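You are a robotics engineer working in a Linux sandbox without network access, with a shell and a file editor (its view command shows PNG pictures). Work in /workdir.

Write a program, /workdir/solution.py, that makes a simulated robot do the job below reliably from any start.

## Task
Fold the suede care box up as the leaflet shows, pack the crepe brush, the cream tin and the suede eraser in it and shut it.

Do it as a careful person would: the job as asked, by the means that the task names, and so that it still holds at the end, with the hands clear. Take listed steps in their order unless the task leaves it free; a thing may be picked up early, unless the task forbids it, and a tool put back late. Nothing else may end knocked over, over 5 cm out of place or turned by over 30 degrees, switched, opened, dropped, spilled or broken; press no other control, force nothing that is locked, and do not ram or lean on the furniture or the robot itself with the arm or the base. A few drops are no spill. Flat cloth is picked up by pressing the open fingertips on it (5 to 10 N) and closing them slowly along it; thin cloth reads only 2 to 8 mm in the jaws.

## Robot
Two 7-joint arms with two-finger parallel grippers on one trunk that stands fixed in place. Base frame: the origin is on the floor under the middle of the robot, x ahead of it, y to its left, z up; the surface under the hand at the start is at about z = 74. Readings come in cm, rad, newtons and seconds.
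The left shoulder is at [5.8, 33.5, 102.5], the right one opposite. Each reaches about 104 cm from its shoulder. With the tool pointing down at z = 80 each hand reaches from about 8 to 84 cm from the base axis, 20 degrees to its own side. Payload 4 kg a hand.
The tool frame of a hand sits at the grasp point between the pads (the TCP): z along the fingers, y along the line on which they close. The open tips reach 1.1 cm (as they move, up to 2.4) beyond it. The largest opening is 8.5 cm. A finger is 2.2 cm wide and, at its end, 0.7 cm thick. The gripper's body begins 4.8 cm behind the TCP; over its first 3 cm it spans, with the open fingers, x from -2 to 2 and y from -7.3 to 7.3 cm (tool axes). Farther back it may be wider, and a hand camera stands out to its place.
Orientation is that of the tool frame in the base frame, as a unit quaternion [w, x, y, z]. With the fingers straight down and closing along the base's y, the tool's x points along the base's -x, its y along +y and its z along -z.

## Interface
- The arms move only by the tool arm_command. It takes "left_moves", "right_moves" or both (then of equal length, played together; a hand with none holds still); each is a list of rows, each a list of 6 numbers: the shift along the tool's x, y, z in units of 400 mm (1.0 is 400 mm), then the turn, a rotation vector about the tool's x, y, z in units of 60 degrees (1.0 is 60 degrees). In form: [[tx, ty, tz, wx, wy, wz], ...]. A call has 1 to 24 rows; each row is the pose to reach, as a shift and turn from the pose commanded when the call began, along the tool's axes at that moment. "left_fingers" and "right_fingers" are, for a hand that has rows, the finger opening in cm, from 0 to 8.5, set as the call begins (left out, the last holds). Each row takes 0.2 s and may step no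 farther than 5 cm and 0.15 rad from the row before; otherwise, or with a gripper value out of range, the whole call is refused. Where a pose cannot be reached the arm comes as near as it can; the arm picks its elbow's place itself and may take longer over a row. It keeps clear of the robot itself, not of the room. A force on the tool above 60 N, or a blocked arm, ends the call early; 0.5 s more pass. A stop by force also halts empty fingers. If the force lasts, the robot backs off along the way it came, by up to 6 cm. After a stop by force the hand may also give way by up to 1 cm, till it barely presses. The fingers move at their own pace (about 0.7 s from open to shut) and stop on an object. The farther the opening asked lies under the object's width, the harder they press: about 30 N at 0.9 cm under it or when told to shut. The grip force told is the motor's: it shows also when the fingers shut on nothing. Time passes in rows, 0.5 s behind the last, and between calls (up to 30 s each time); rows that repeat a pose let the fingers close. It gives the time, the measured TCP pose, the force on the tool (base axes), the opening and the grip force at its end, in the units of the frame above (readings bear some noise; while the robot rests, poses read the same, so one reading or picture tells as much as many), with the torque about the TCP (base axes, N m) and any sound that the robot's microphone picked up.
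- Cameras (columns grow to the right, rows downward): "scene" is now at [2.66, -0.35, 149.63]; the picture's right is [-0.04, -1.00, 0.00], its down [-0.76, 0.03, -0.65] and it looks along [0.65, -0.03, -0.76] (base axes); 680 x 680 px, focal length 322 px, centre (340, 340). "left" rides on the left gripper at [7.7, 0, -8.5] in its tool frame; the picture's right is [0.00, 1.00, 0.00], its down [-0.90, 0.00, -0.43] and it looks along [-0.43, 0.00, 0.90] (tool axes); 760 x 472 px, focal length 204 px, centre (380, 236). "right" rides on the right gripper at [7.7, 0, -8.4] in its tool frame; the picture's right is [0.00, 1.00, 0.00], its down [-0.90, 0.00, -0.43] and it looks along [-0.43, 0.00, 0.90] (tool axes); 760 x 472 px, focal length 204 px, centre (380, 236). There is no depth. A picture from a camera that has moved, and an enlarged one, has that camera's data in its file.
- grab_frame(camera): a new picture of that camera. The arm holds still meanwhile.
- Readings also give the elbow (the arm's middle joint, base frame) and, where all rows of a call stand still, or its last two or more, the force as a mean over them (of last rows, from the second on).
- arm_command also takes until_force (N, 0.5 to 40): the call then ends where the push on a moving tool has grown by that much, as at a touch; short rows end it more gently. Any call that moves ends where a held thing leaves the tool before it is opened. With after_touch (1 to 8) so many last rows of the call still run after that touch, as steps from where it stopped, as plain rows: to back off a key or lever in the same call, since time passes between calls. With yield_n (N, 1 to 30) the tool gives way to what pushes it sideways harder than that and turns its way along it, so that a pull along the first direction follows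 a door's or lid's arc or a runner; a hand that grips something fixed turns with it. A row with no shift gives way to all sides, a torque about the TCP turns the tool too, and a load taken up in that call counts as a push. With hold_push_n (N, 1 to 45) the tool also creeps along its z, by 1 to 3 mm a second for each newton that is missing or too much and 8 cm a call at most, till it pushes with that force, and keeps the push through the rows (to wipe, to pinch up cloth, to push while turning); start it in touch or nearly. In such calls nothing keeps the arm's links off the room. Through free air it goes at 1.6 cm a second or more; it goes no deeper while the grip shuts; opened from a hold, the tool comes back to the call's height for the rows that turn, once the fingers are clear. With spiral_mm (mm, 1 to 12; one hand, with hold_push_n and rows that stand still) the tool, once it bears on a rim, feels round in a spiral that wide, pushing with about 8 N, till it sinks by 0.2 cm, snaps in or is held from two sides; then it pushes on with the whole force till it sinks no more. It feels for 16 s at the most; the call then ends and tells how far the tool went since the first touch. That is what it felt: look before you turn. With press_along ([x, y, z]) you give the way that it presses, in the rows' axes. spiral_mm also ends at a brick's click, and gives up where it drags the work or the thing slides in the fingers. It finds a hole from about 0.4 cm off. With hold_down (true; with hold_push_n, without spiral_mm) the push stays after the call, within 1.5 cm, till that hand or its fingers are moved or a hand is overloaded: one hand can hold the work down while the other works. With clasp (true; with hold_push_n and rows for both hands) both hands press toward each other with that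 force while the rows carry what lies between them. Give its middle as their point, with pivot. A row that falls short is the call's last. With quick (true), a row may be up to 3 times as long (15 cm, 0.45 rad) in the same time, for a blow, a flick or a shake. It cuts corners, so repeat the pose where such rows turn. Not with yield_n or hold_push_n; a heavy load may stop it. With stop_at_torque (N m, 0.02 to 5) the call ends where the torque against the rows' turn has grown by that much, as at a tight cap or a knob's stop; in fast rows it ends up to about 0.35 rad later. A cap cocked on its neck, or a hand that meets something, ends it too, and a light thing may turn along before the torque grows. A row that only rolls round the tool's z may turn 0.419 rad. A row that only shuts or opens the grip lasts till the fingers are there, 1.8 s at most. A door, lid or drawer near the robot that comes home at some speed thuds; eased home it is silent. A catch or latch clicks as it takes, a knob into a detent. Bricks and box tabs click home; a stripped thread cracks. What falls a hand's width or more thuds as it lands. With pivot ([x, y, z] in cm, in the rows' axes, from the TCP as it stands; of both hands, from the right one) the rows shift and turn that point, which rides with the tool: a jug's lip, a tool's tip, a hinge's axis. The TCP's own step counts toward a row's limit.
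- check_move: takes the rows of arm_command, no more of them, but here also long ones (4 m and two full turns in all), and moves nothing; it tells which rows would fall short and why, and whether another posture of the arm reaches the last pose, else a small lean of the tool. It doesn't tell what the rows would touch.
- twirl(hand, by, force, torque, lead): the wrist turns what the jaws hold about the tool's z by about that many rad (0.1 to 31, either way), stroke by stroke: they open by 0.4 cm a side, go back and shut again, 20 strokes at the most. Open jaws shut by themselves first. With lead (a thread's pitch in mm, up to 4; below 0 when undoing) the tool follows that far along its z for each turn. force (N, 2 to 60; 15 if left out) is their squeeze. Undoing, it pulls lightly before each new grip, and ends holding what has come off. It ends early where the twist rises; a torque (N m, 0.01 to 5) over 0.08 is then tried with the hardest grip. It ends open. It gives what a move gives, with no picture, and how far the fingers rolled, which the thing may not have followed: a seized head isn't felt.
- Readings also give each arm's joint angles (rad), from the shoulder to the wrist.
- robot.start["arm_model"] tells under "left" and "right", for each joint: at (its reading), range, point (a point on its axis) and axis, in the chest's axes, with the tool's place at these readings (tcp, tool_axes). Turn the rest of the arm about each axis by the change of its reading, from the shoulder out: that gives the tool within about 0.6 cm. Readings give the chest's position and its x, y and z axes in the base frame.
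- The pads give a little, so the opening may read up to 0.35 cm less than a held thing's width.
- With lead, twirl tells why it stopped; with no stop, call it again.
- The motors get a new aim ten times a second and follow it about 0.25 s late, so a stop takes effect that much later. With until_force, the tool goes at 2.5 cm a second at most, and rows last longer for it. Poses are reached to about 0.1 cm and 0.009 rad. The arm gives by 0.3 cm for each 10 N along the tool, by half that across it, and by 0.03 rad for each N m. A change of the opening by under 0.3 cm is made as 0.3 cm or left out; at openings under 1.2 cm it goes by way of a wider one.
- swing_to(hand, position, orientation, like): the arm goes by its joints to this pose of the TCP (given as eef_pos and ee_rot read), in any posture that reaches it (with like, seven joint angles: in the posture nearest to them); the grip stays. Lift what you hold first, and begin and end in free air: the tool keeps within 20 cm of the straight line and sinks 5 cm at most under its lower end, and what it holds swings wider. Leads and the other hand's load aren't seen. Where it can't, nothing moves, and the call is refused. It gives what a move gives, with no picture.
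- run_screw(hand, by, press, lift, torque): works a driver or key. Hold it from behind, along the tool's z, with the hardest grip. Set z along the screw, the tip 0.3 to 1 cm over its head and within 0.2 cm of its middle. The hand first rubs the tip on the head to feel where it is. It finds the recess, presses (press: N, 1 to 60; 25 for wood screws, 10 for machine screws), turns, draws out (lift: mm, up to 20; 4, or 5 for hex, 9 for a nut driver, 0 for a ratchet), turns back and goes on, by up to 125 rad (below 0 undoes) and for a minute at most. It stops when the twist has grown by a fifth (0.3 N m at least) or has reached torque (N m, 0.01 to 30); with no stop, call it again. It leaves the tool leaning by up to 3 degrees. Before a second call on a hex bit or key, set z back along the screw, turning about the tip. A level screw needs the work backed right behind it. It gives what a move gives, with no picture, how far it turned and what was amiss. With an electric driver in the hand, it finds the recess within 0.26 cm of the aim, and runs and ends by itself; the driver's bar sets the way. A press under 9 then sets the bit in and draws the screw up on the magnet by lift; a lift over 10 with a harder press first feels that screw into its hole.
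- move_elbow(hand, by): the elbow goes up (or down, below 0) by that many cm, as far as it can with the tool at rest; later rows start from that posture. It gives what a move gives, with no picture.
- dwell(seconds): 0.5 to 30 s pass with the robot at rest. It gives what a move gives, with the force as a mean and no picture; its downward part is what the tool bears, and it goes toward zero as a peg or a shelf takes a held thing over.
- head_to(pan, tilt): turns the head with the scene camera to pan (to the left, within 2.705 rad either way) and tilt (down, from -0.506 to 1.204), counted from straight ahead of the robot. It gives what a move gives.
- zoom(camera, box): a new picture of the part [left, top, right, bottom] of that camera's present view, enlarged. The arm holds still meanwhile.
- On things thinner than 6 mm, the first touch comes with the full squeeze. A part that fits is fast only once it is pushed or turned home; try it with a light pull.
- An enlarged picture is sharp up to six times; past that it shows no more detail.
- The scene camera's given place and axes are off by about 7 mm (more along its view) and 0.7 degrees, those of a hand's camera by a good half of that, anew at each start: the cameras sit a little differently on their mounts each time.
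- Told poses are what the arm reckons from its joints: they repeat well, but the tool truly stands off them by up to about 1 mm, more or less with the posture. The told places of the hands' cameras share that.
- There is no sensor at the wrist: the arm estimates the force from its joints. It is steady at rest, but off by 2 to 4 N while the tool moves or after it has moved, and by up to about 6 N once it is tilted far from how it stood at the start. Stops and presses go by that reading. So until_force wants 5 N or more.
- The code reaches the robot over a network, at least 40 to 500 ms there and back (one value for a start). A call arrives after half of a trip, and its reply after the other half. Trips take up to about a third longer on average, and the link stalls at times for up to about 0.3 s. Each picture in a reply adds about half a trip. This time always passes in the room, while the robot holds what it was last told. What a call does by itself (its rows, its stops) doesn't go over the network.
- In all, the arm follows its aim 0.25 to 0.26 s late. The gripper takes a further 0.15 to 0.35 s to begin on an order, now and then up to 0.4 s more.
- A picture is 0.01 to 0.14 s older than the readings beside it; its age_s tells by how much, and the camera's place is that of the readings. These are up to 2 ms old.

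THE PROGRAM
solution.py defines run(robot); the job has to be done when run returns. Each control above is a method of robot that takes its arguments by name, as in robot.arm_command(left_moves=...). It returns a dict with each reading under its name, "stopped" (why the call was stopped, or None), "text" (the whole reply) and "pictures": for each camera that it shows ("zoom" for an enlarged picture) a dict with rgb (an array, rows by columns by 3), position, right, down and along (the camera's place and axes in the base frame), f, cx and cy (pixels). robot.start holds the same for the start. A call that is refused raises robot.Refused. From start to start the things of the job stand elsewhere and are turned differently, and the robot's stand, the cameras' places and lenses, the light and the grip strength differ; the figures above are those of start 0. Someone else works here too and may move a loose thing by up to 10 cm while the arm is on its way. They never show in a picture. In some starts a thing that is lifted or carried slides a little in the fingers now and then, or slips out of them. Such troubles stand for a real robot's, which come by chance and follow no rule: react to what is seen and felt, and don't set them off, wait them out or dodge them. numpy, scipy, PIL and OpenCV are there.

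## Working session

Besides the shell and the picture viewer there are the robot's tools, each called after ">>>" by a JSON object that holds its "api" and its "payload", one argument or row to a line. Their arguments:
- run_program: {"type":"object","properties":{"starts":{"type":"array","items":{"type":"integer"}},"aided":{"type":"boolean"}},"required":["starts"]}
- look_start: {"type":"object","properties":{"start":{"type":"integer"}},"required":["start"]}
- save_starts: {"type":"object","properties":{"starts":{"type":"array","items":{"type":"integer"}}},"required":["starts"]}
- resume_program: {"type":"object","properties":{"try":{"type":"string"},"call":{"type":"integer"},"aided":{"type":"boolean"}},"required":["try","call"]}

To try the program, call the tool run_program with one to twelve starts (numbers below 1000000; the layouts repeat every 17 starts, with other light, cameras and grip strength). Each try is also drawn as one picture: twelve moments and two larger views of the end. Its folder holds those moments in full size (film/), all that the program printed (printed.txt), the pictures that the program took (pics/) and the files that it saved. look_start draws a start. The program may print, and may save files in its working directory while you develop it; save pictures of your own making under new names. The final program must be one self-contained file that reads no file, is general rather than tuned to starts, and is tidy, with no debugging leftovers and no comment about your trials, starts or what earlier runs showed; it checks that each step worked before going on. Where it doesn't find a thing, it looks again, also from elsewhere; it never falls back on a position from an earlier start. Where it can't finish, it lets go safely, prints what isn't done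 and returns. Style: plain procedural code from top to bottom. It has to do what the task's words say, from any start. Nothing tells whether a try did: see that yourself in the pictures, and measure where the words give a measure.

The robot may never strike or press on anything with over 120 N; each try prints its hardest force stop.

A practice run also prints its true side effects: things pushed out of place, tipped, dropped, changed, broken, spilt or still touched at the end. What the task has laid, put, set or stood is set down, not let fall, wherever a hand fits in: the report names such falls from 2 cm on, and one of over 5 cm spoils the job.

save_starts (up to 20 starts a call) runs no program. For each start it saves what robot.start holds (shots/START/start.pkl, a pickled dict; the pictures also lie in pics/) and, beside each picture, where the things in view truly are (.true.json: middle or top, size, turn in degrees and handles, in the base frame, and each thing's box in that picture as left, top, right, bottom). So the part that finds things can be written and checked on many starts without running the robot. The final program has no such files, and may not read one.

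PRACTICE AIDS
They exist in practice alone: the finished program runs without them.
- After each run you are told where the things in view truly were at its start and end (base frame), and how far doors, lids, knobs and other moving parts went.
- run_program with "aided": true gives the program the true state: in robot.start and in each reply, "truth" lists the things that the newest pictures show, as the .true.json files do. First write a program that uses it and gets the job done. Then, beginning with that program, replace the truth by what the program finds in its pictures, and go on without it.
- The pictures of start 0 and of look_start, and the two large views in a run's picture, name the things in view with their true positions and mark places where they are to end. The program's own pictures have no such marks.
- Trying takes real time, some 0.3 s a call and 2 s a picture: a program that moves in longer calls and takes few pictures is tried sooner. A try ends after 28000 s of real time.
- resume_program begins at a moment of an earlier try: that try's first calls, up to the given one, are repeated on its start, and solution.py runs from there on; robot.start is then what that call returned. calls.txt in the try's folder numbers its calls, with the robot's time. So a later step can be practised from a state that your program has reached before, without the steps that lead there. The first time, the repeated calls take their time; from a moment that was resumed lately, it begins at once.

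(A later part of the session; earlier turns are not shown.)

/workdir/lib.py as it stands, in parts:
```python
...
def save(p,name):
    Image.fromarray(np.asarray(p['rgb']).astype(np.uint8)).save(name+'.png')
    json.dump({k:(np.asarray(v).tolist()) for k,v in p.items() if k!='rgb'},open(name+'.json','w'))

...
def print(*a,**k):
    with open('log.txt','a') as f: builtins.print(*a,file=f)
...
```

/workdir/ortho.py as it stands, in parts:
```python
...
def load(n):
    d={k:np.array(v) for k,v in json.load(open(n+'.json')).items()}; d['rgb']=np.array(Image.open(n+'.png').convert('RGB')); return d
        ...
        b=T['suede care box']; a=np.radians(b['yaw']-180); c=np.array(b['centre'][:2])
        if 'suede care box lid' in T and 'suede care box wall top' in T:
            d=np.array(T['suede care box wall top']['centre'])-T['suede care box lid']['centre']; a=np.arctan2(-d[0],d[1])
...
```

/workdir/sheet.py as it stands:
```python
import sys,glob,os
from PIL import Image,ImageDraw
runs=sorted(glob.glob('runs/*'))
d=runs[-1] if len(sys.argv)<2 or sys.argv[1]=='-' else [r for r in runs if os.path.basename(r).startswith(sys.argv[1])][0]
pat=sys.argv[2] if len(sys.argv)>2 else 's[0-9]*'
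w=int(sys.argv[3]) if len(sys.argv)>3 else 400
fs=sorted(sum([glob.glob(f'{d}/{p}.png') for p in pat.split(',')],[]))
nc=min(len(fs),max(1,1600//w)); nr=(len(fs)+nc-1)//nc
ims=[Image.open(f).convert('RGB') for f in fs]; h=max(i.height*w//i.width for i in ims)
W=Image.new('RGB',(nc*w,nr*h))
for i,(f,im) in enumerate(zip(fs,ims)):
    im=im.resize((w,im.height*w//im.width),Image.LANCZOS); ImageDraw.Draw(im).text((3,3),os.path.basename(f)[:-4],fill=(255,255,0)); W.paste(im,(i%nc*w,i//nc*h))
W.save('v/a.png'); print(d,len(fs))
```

```bash
cd /workdir && cat runs/025_start0/calls.txt | cut -c1-150; cat runs/025_start0/wide.json; echo; cat runs/025_start0/s005_blank.json; echo; cat runs/025_start1/calls.txt | sed -n 5p| cut -c1-150; python3 sheet.py 025_start0 'wide,s005*' 500
```

```text
1 10.8 s swing_to
2 21.2 s swing_to
3 22.5 s head_to
4 22.7 s grab_frame
5 23.3 s zoom
{"position": [2.18, -1.19, 149.09], "right": [-0.1506, -0.9886, 0.0], "down": [-0.7935, 0.1209, -0.5965], "along": [0.5897, -0.0899, -0.8026], "f": 321.6, "cx": 340.0, "cy": 340.0, "age_s": 0.027}
{"position": [2.18, -1.19, 149.09], "right": [-0.1506, -0.9886, 0.0], "down": [-0.7935, 0.1209, -0.5965], "along": [0.5897, -0.0899, -0.8026], "f": 1046.3, "cx": 234.3, "cy": 413.2, "age_s": 0.038}
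5 24.0 s zoom
runs/025_start0 2
```

View /workdir/v/a.png

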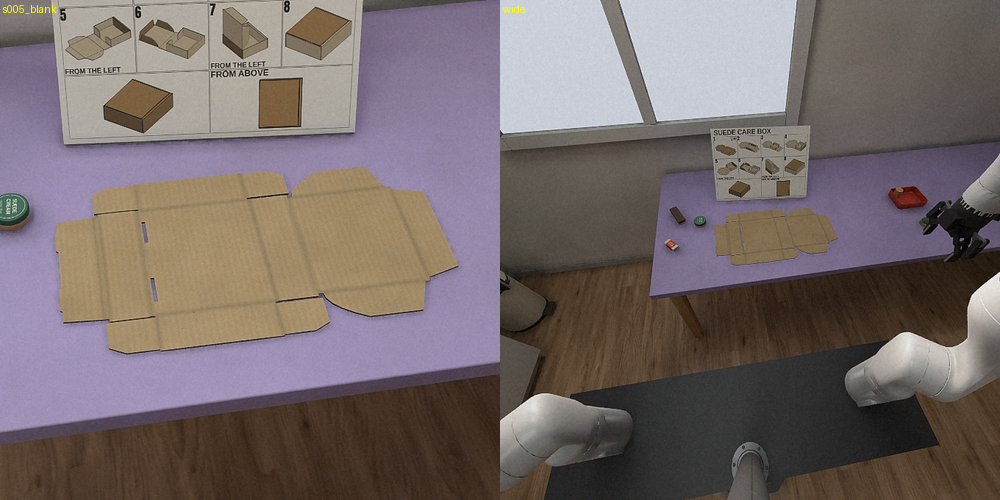

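```bash
cd /workdir && cat > vis.py <<'E'
import cv2
from scipy.optimize import least_squares
TABLE = 74.0
HALF = 0.14          # half the card's thickness


def both_ways(half):
    """An outline from its one half, mirrored across the box's long axis."""
    return half + [(-u, v) for u, v in half[::-1]]


# Each panel: the panel it hangs on, a point of that crease, the way it points
# from there and its outline, all as the blank lies flat.
PANELS = {
    'floor': (None, None, None, both_ways([(8.65, -7.67), (8.65, 7.67)])),
    'front': ('floor', (0, 7.67), (0, 1), both_ways([(8.8, 7.67), (8.8, 12.76)])),
    'top': ('front', (0, 12.76), (0, 1), both_ways([(8.4, 12.76), (8.4, 13.44)])),
    'inner': ('top', (0, 13.44), (0, 1), both_ways([(8.4, 13.44), (8.1, 18.3), (6.3, 18.4)])),
    'back': ('floor', (0, -7.67), (0, -1), both_ways([(8.65, -7.67), (8.65, -12.75)])),
    'lid': ('back', (0, -12.75), (0, -1), both_ways([(8.2, -12.75), (8.2, -27.07)])),
    'flap': ('lid', (0, -27.07), (0, -1), both_ways([(7.8, -27.07), (6.6, -31.33)])),
}
for side, s in (('left', -1), ('right', 1)):
    PANELS[side + ' side'] = ('floor', (8.65 * s, 0), (s, 0), [
        (u * s, v) for u in (8.65, 13.77) for v in (-7.32, 7.32)])
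    PANELS[side + ' front ear'] = (side + ' side', (0, 7.32), (0, 1), [
        (u * s, v) for u, v in ((8.98, 7.32), (13.6, 7.32), (13.6, 11.3), (12.6, 13.3), (8.98, 13.3))])
    PANELS[side + ' back ear'] = (side + ' side', (0, -7.32), (0, -1), [
        (u * s, -v) for u, v in ((8.98, 7.32), (13.6, 7.32), (13.6, 11.1), (12.6, 13.1), (8.98, 13.1))])
    PANELS[side + ' wing'] = ('lid', (8.2 * s, 0), (s, 0), [
        (u * s, -v) for u, v in ((8.2, 13.35), (9.0, 13.5), (10.0, 14.15), (10.9, 15.15), (11.7, 16.25),
                                 (12.5, 17.95), (12.5, 24.6), (8.2, 26.3))])


def turn(axis, degrees):
    return cv2.Rodrigues(np.radians(degrees) * np.array(axis, float))[0]


def panel_corners(pose, folds):
    """The corners of each panel in the base frame, for a pose (x, y, yaw) and the creases' angles."""
    frames, corners = {}, {}
    for name, (parent, crease, way, outline) in PANELS.items():
        if parent is None:
            R, t = turn((0, 0, 1), pose[2]), np.array([pose[0], pose[1], TABLE + HALF])
        else:
            R0, t0 = frames[parent]
            R = R0 @ turn((way[1], -way[0], 0), folds.get(name, 0.0))
            t = t0 + (R0 - R) @ [*crease, 0]
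        frames[name] = R, t
        corners[name] = np.array([(u, v, z) for u, v in outline for z in (-HALF, HALF)]) @ R.T + t
    return corners


def camera_of(picture, error=np.zeros(6)):
    """A picture's camera (place, axes, focal length, centre), corrected by the error of its mount."""
    axes = np.array([picture['right'], picture['down'], picture['along']], float).T
    return (np.array(picture['position'], float) + axes @ error[:3], axes @ turn(error[3:], 1),
            float(picture['f']), np.array([picture['cx'], picture['cy']], float) - 0.5)


def project(camera, points):
    place, axes, f, centre = camera
    d = (np.asarray(points, float) - place) @ axes
    return centre + f * d[..., :2] / np.maximum(d[..., 2:], 1.0)


def on_level(camera, pixels, z):
    """Where the rays through these pixels meet the level z."""
    place, axes, f, centre = camera
    rays = np.insert((np.asarray(pixels, float) - centre) / f, 2, 1.0, axis=-1) @ axes.T
    return place + rays * ((z - place[2]) / rays[..., 2:])


def hues(picture):
    """Red and blue against green, as logarithms: light and shade leave these nearly alone."""
    log = np.log(cv2.GaussianBlur(np.asarray(picture['rgb'], np.float32), (0, 0), 0.8) + 4)
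    return np.dstack([log[..., 0] - log[..., 1], log[..., 2] - log[..., 1]])


def hue_at(picture, camera, points):
    """The usual hue at those of the points that the picture shows."""
    hue = hues(picture)
    x, y = project(camera, points).round().astype(int).reshape(-1, 2).T
    shown = (x >= 0) & (y >= 0) & (x < hue.shape[1]) & (y < hue.shape[0])
    return hue[y[shown], x[shown]]


def grid(x0, x1, y0, y1, step, z=TABLE):
    x, y = np.meshgrid(np.arange(x0, x1, step), np.arange(y0, y1, step))
    return np.dstack([x, y, np.full_like(x, z)])


def learn_hues(picture, camera, points):
    """The hues of the purple table and of the card, from a stretch that shows both."""
    hue = hue_at(picture, camera, points)
    blue = hue[:, 1]
    table = np.median(hue[blue > np.percentile(blue, 90) - 0.15], axis=0)
    brown = hue[(blue < table[1] - 0.45) & (np.abs(hue[:, 0] - table[0]) < 0.2)]
    return table, np.median(brown, axis=0) if len(brown) else table + [0.05, -0.7]


def spread(mask, pixels):
    size = 2 * max(int(round(pixels)), 1) + 1
    return cv2.dilate(mask.astype(np.uint8), cv2.getStructuringElement(cv2.MORPH_ELLIPSE, (size, size))) > 0


def table_and_card(picture, known):
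    """The pixels that show the table and those that show card."""
    hue = hues(picture)
    table, card = known
    gap = table[1] - card[1]
    is_table = (hue[..., 1] > table[1] - 0.25 * gap) & (np.abs(hue[..., 0] - table[0]) < 0.12)
    is_card = (hue[..., 1] < card[1] + 0.25 * gap) & (np.abs(hue[..., 0] - card[0]) < 0.1)
    return [cv2.medianBlur(m.astype(np.uint8), 5) > 0 for m in (is_table, is_card)]


def card_rim(picture, camera, known, pose, most=500):
    """Pixels on the line where card ends and the table shows."""
    is_table, is_card = table_and_card(picture, known)
    per_cm = camera[2] / np.linalg.norm(camera[0] - [pose[0], pose[1], TABLE])
    is_table = spread(~spread(~is_table, 0.25 * per_cm), 0.25 * per_cm)
    rim = spread(is_table, 1) & spread(~is_table, 1) & spread(is_card, 0.3 * per_cm + 3)
    y, x = np.nonzero(rim)
    return np.column_stack([x, y])[::len(x) // most + 1].astype(float), per_cm


def outside(camera, corners, pixels):
    """How many pixels each of these lies outside the picture of the panels (below 0: inside)."""
    best = np.full(len(pixels), 1e3)
    for points in corners.values():
        hull = cv2.convexHull(project(camera, points).astype(np.float32), returnPoints=False)[:, 0]
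        a = project(camera, points[hull])
        along = np.roll(a, -1, axis=0) - a
        normal = np.column_stack([along[:, 1], -along[:, 0]]) / (np.hypot(*along.T)[:, None] + 1e-9)
        best = np.minimum(best, (pixels @ normal.T - (a * normal).sum(1)).max(1))
    return best


def from_above(image, camera, points):
    x, y = np.moveaxis(project(camera, points).astype(np.float32), -1, 0)
    return cv2.remap(np.asarray(image, np.float32), np.ascontiguousarray(x), np.ascontiguousarray(y), cv2.INTER_LINEAR)


def search_blank(picture, camera, known):
    """The rough pose of the flat blank and the share of it that matches."""
    is_table, is_card = table_and_card(picture, known)
    plane = grid(0, 130, -90, 70, 1.0)
    table, card = from_above(is_table, camera, plane), from_above(is_card, camera, plane)
    top = cv2.convexHull(np.argwhere(~spread(table < 0.5, 2))[:, ::-1].astype(np.int32))
    votes = card * cv2.fillConvexPoly(np.zeros_like(card), top, 1.0) - table
    best = (0.0, None)
    for yaw in range(-180, 180, 3):
        shape = np.zeros((71, 71), np.uint8)
        for points in panel_corners((35, 35, yaw), {}).values():
            cv2.fillConvexPoly(shape, cv2.convexHull(points[:, :2].round().astype(np.int32)), 1)
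        score = cv2.matchTemplate(votes, 2.0 * shape.astype(np.float32) - spread(shape, 2), cv2.TM_CCORR) / shape.sum()
        _, value, _, (x, y) = cv2.minMaxLoc(score)
        if value > best[0]:
            best = value, np.array([x + 35.0, y - 55.0, yaw])
    return best


def settle(misses, start, priors, widths):
    """Least squares that cares less and less for outliers; priors are each unknown's expected change."""
    x = start = np.array(start, float)
    for width in widths:
        def residuals(x):
            m = misses(x) / width
            return np.r_[np.sign(m) * np.sqrt(np.log1p(m * m)), (x - start) / priors]
        x = least_squares(residuals, x, diff_step=None, x_scale=1.0, max_nfev=15).x
    return x
E
cat > t1.py <<'E'
import numpy as np,json,glob,time
from ortho import load
from PIL import Image
exec(open('vis.py').read())
np.set_printoptions(suppress=True,precision=2,linewidth=200)
for d in sorted(glob.glob('runs/025*')):
    t=time.time(); w=load(d+'/wide'); z=load(d+'/s005_blank'); cw=camera_of(w); cz=camera_of(z)
    known=learn_hues(w,cw,grid(50,82,-55,15,0.5)); sc,pose=search_blank(w,cw,known)
    px,k=card_rim(z,cz,known,pose)
    f=lambda x: outside(camera_of(z,x[3:]),panel_corners(x[:3],{}),px)/k
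    x=settle(f,np.r_[pose,np.zeros(6)],np.r_[9,9,9,[.7]*6],(1,.3,.1)); m=f(x)
    b=[t for t in json.load(open(d+'/truth0.json')) if t['name']=='suede care box'][0]
    print(d[9:],*known,'%.2f'%sc,x[:3]-[*b['centre'][:2],(b['yaw']%360)-180],x[3:],len(px),'%.3f %.2f'%(np.median(abs(m)),(abs(m)<.2).mean()),'%.1fs'%(time.time()-t))
d='runs/025_start1'; p=json.load(open(d+'/pose.json')); true=np.array([p[0],p[1],np.degrees(np.arctan2(p[4],p[3]))])
V=[load(f[:-4]) for f in sorted(glob.glob(d+'/*view.png'))]
known=learn_hues(V[0],camera_of(V[0]),grid(true[0]-15,true[0]+20,true[1]-30,true[1]+20,.5)); print(known)
R=[card_rim(v,camera_of(v),known,true) for v in V]
def f(x):
    c=panel_corners(x[:3],{}); return np.concatenate([outside(camera_of(v,x[3:]),c,px)/k for v,(px,k) in zip(V,R)])
x=settle(f,np.r_[true+[1,1,1],np.zeros(6)],np.r_[9,9,9,[.4]*6],(1,.3,.1)); m=f(x); print(x[:3]-true,x[3:],np.median(abs(m)),(abs(m)<.2).mean())
ims=[]
for v,(px,k) in zip(V,R):
    im=v['rgb'].copy(); m=outside(camera_of(v,x[3:]),panel_corners(x[:3],{}),px)/k
    for q,e in zip(px,m): cv2.circle(im,tuple(q.astype(int)),1,(255,0,0) if e>.12 else (0,0,255) if e<-.12 else (0,255,0),-1)
    ims.append(im)
Image.fromarray(np.vstack([np.hstack(ims[:2]),np.hstack([ims[2],ims[2]*0])])).save('v/a.png')
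E
python3 t1.py
```

```text
start0 [0.1  0.24] [ 0.16 -0.29] 1.07 [0.53 0.55 0.48] [ 0.    0.47  0.63  0.4  -0.3   0.22] 443 0.059 0.88 0.6s
start1 [0.05 0.24] [ 0.11 -0.27] 1.13 [-0.74  0.41 -0.05] [-0.01  1.35  1.82  0.18  0.89 -0.67] 485 0.053 0.95 0.5s
start10 [0.06 0.32] [ 0.13 -0.22] 1.11 [-0.15  0.5   0.78] [ 0.01  1.02  1.38  0.28 -0.25  0.19] 445 0.055 0.91 0.4s
start11 [0.12 0.15] [ 0.18 -0.37] 1.05 [-0.59  0.03 -0.51] [ 0.    0.11  0.14  0.83 -0.16  0.14] 419 0.043 0.96 0.5s
start16 [0.23 0.15] [ 0.29 -0.36] 1.07 [0.75 0.31 0.66] [-0.   -0.3  -0.41  0.01  0.41 -0.31] 417 0.049 0.94 0.6s
start3 [0.06 0.23] [ 0.12 -0.27] 1.03 [ 1.03 -0.83 -0.05] [-0.01  0.19  0.25  0.82  0.46 -0.33] 486 0.052 0.95 0.4s
start4 [0.08 0.25] [ 0.13 -0.27] 0.95 [ 0.73  0.04 -0.47] [ 0.    0.12  0.16  0.26 -0.04  0.02] 458 0.055 0.90 0.6s
start5 [0.15 0.21] [ 0.21 -0.31] 1.04 [ 0.37 -0.51  0.78] [-0.01  0.12  0.16  0.36  0.67 -0.52] 455 0.056 0.93 0.5s
start6 [0.18 0.19] [ 0.23 -0.35] 1.08 [-0.51 -0.18  0.94] [ 0.    0.64  0.87  0.07  0.12 -0.09] 436 0.060 0.88 0.4s
start7 [0.14 0.25] [ 0.2  -0.29] 1.09 [ 0.06 -0.25 -0.23] [ 0.    0.23  0.32 -0.13 -0.1   0.07] 449 0.061 0.85 0.5s
start8 [0.09 0.23] [ 0.16 -0.3 ] 1.07 [-0.13  0.07  0.4 ] [-0.    0.6   0.8   0.4   0.51 -0.38] 495 0.056 0.92 0.5s
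start9 [0.07 0.28] [ 0.13 -0.24] 1.10 [ 0.67 -0.34 -0.01] [ 0.01  0.2   0.28 -0.05 -0.51  0.38] 498 0.051 0.92 0.5s
(array([0.08, 0.23], dtype=float32), array([ 0.13, -0.27], dtype=float32))
[-0.1 -0.   0.2] [-0.35  0.22  0.21 -0.28 -0.01 -0.19] 0.09919317370320559 0.7047272727272728
```

View /workdir/v/a.png

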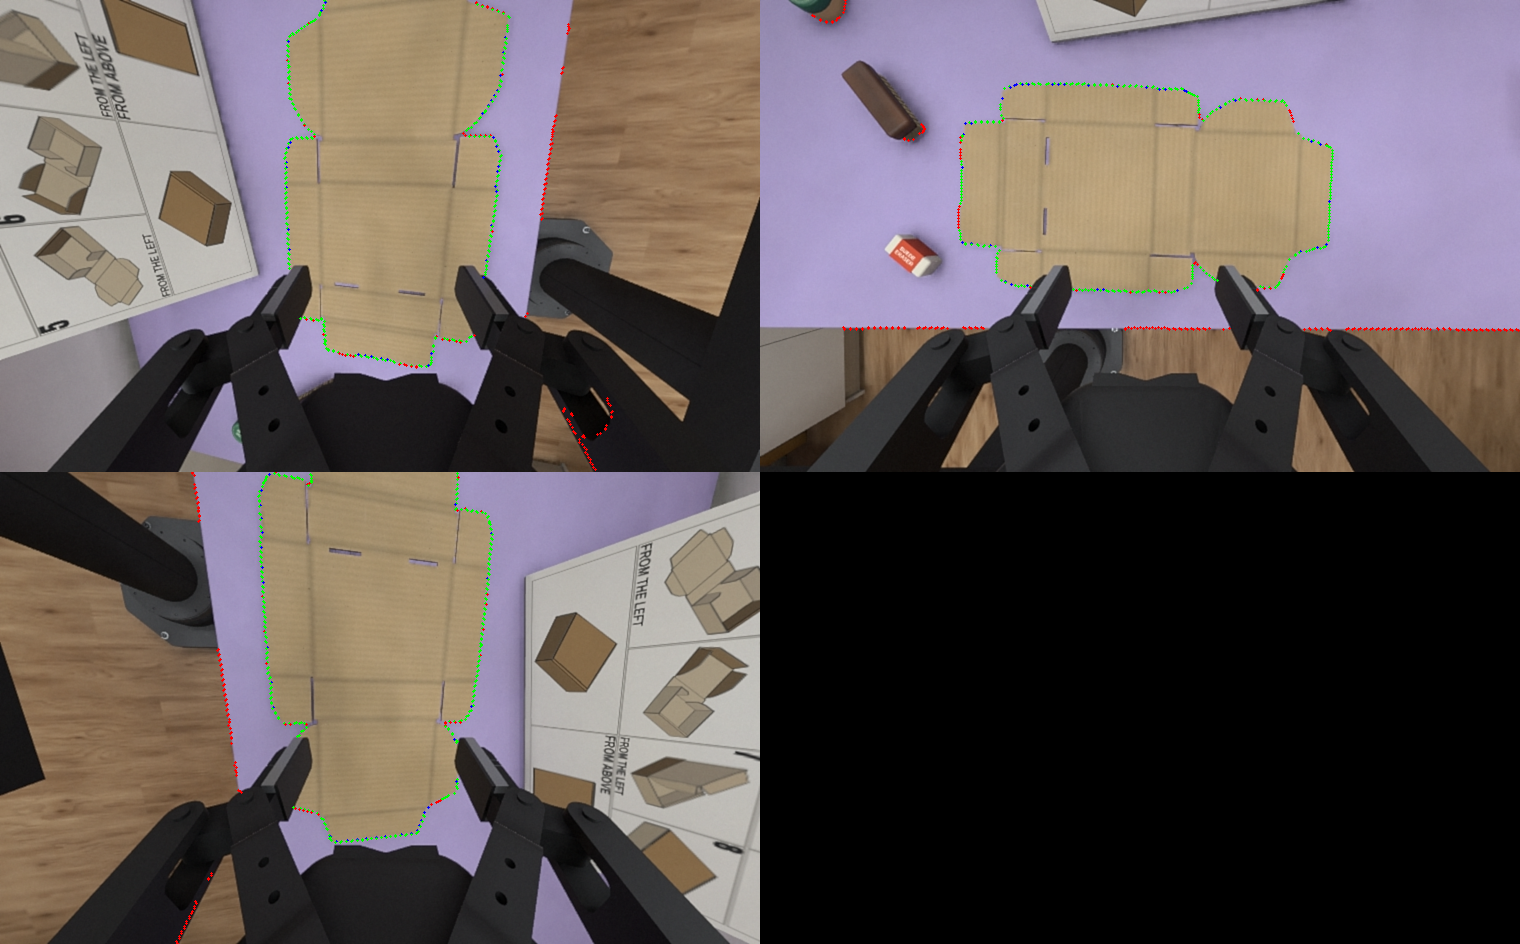

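```bash
cd /workdir && cat > t2.py <<'E'
import numpy as np,json,glob,time
from ortho import load
from PIL import Image
exec(open('vis.py').read())
np.set_printoptions(suppress=True,precision=2,linewidth=200)
K=30; im=np.full((9*K,54*K,3),255,np.uint8); tops=[]
for d in sorted(glob.glob('runs/025*')):
    w=load(d+'/wide'); z=load(d+'/s005_blank'); cw=camera_of(w); cz=camera_of(z)
    known=learn_hues(w,cw,grid(50,82,-55,15,0.5))
    T={t['name']:t for t in json.load(open(d+'/truth0.json'))}; b=T['suede care box']
    e=np.array(T['suede care box front wall']['centre'])-T['suede care box lid']['centre']
    pose=np.array([*b['centre'][:2],np.degrees(np.arctan2(-e[0],e[1]))])
    px,k=card_rim(z,cz,known,pose,3000); C=panel_corners(pose,{})
    f=lambda x: outside(camera_of(z,x[:6]),C,px)/k-x[6]
    x=settle(f,np.zeros(7),np.r_[[.7]*6,.1],(1,.3,.1)); m=f(x)
    cam=camera_of(z,x[:6]); q=(on_level(cam,px,74.14)-[*pose[:2],0])@turn((0,0,1),pose[2])
    for u,v,_ in q[abs(m)<.6]: cv2.circle(im,(int((v+33)*K),int((15-abs(u))*K)),0,(200,0,0) if u>0 else (0,0,220),-1)
    cw=camera_of(w,x[:6]); out=[]
    for y in(pose[1]+8,pose[1]-8,pose[1]-24):
        g=grid(36,52,y-.5,y+.5,0.05); L=np.log(from_above(z['rgb'],cam,g).mean(0)+4); h=L[:,2]-L[:,1]
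        i=np.nonzero(h<(known[0][1]+known[1][1])/2)[0]; i=i[np.nonzero(np.diff(np.r_[i,999])>10)[0][0]] if len(i) else 0
        gr=L[i+14:i+70,2]-L[i+10:i+66,2]; j=gr.argmax()+i+12
        lo=g[0,i]; hi=g[0,j]; th=(hi[0]-lo[0])*(cam[0][2]-74)/(lo[0]-cam[0][0])
        out+=[hi[0],th,gr.max()]
    print(d[9:],x,np.array(out))
    tops.append(from_above(w['rgb'],cw,grid(35,100,-75,45,.33)).transpose(1,0,2)[::-1,::-1])
for p in panel_corners((0,0,0),{}).values():
    h=cv2.convexHull(np.array([((v+33)*K,(15-u)*K) for u,v,_ in p]).astype(np.int32)); cv2.polylines(im,[h],True,(0,170,0),1)
for v in range(-32,21,2): cv2.putText(im,str(v),((v+33)*K-6,12),0,.4,(0,0,0))
t=np.vstack([np.hstack(tops[i:i+4]) for i in(0,4,8)]).astype(np.uint8)
Image.fromarray(np.vstack([im,np.pad(t,((0,0),(0,im.shape[1]-t.shape[1]),(0,0)))])).save('v/a.png')
E
python3 t2.py
```

```text
start0 [ 0.15  0.83  0.32  0.41 -0.04  0.4   0.01] [42.95  2.9   0.49 42.95  2.9   0.53 42.95  3.    0.52]
start1 [ 0.37  0.78  2.33  0.22  0.84 -0.64  0.  ] [42.85  2.84  0.49 42.85  2.84  0.53 42.85  2.84  0.53]
start10 [-0.67  1.1   1.41  0.43  0.39  0.89  0.03] [42.85  2.81  0.62 42.85  2.81  0.65 42.85  2.91  0.63]Traceback (most recent call last):
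  File "/workdir/t2.py", line 11, in <module>
    e=np.array(T['suede care box front wall']['centre'])-T['suede care box lid']['centre']
                                                         ~^^^^^^^^^^^^^^^^^^^^^^
KeyError: 'suede care box lid'
```

View /workdir/v/a.png

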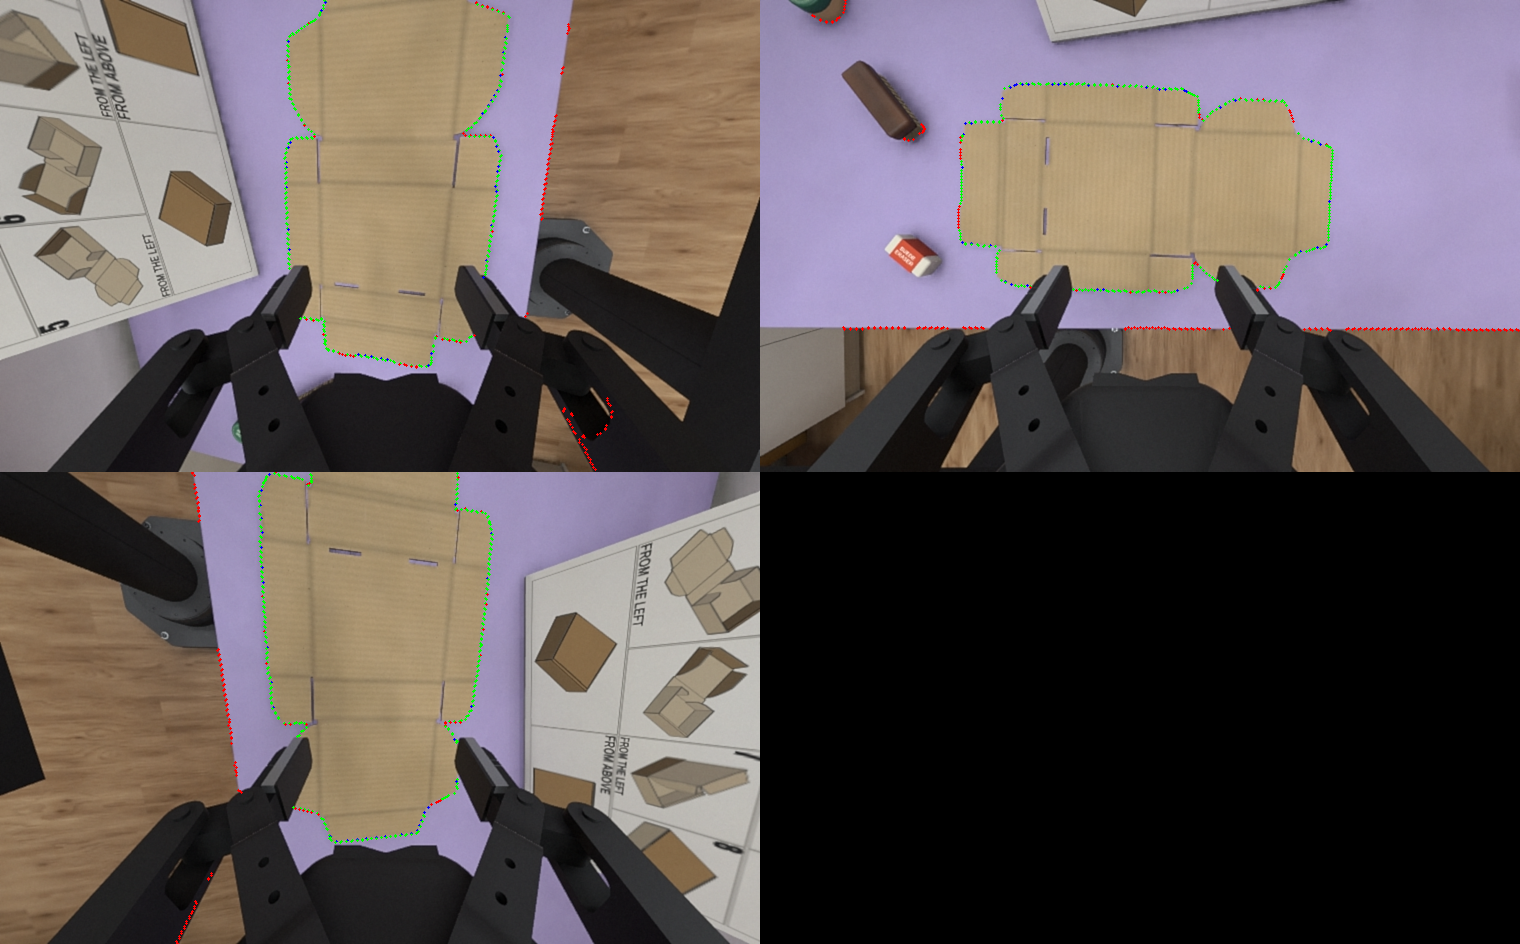

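```bash
cd /workdir && sed -i "s/-T\['suede care box lid'\]\['centre'\]/-T.get('suede care box lid',T['suede care box back wall'])['centre']/; s/T\['suede care box front wall'\]/(T.get('suede care box wall top') or T['suede care box front wall'])/" t2.py && python3 t2.py
```

```text
start0 [ 0.22  0.83  0.32  0.41 -0.08  0.35  0.01] [42.9   2.81  0.49 42.95  2.9   0.53 42.95  2.9   0.54]
start1 [ 0.38  0.78  2.32  0.22  0.83 -0.64  0.  ] [42.85  2.84  0.49 42.85  2.84  0.53 42.9   2.93  0.53]
start10 [-0.67  1.1   1.41  0.43  0.39  0.89  0.03] [42.85  2.81  0.62 42.85  2.81  0.65 42.85  2.91  0.63]
start11 [ 0.19 -0.32  0.45  0.82 -0.3  -0.03  0.  ] [47.85  2.93  0.6  47.9   3.02  0.58 47.9   3.02  0.54]
start16 [-0.02  0.24 -0.72  0.05  0.64  0.01 -0.  ] [47.9   2.88  0.54 47.9   2.88  0.55 47.9   2.88  0.54]
start3 [-0.4   1.18 -0.49  0.87  0.3  -0.31  0.  ] [37.9   2.95  0.69 37.9   2.95  0.66 37.9   2.95  0.68]Traceback (most recent call last):
  File "/workdir/t2.py", line 22, in <module>
    gr=L[i+14:i+70,2]-L[i+10:i+66,2]; j=gr.argmax()+i+12
                                        ~~~~~~~~~^^
ValueError: attempt to get argmax of an empty sequence
```

```bash
cd /workdir && sed -i "s/for y in(pose\[1\]+8,pose\[1\]-8,pose\[1\]-24)/for y in(pose[1]+14,)/; s/grid(36,52/grid(32,58/" t2.py && python3 t2.py
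```

```text
start0 [ 0.22  0.83  0.32  0.41 -0.08  0.35  0.01] [42.9   2.9   0.49]
start1 [ 0.38  0.78  2.32  0.22  0.83 -0.64  0.  ] [42.85  2.84  0.51]
start10 [-0.67  1.1   1.41  0.43  0.39  0.89  0.03] [42.85  2.81  0.64]
start11 [ 0.19 -0.32  0.45  0.82 -0.3  -0.03  0.  ] [47.85  2.93  0.6 ]
start16 [-0.02  0.24 -0.72  0.05  0.64  0.01 -0.  ] [47.9   2.88  0.54]
start3 [-0.4   1.18 -0.49  0.87  0.3  -0.31  0.  ] [37.9   2.95  0.67]
start4 [ 0.04  1.07 -0.44  0.48  0.02 -0.25  0.06] [47.8   3.    0.48]
start5 [-1.09  0.64 -0.22  0.46  0.98 -0.11  0.03] [42.9   2.93  0.42]
start6 [-0.64  0.61  0.82  0.25  0.39  0.39  0.06] [42.85  2.94  0.58]
start7 [-0.29  0.49  0.14 -0.02 -0.09  0.1   0.03] [47.9   2.95  0.45]
start8 [-0.59  0.63  1.    0.53  0.84 -0.04  0.02] [42.85  2.94  0.49]
start9 [-0.37  0.77 -0.14 -0.04 -0.43  0.45  0.  ] [42.85  2.91  0.52]
```

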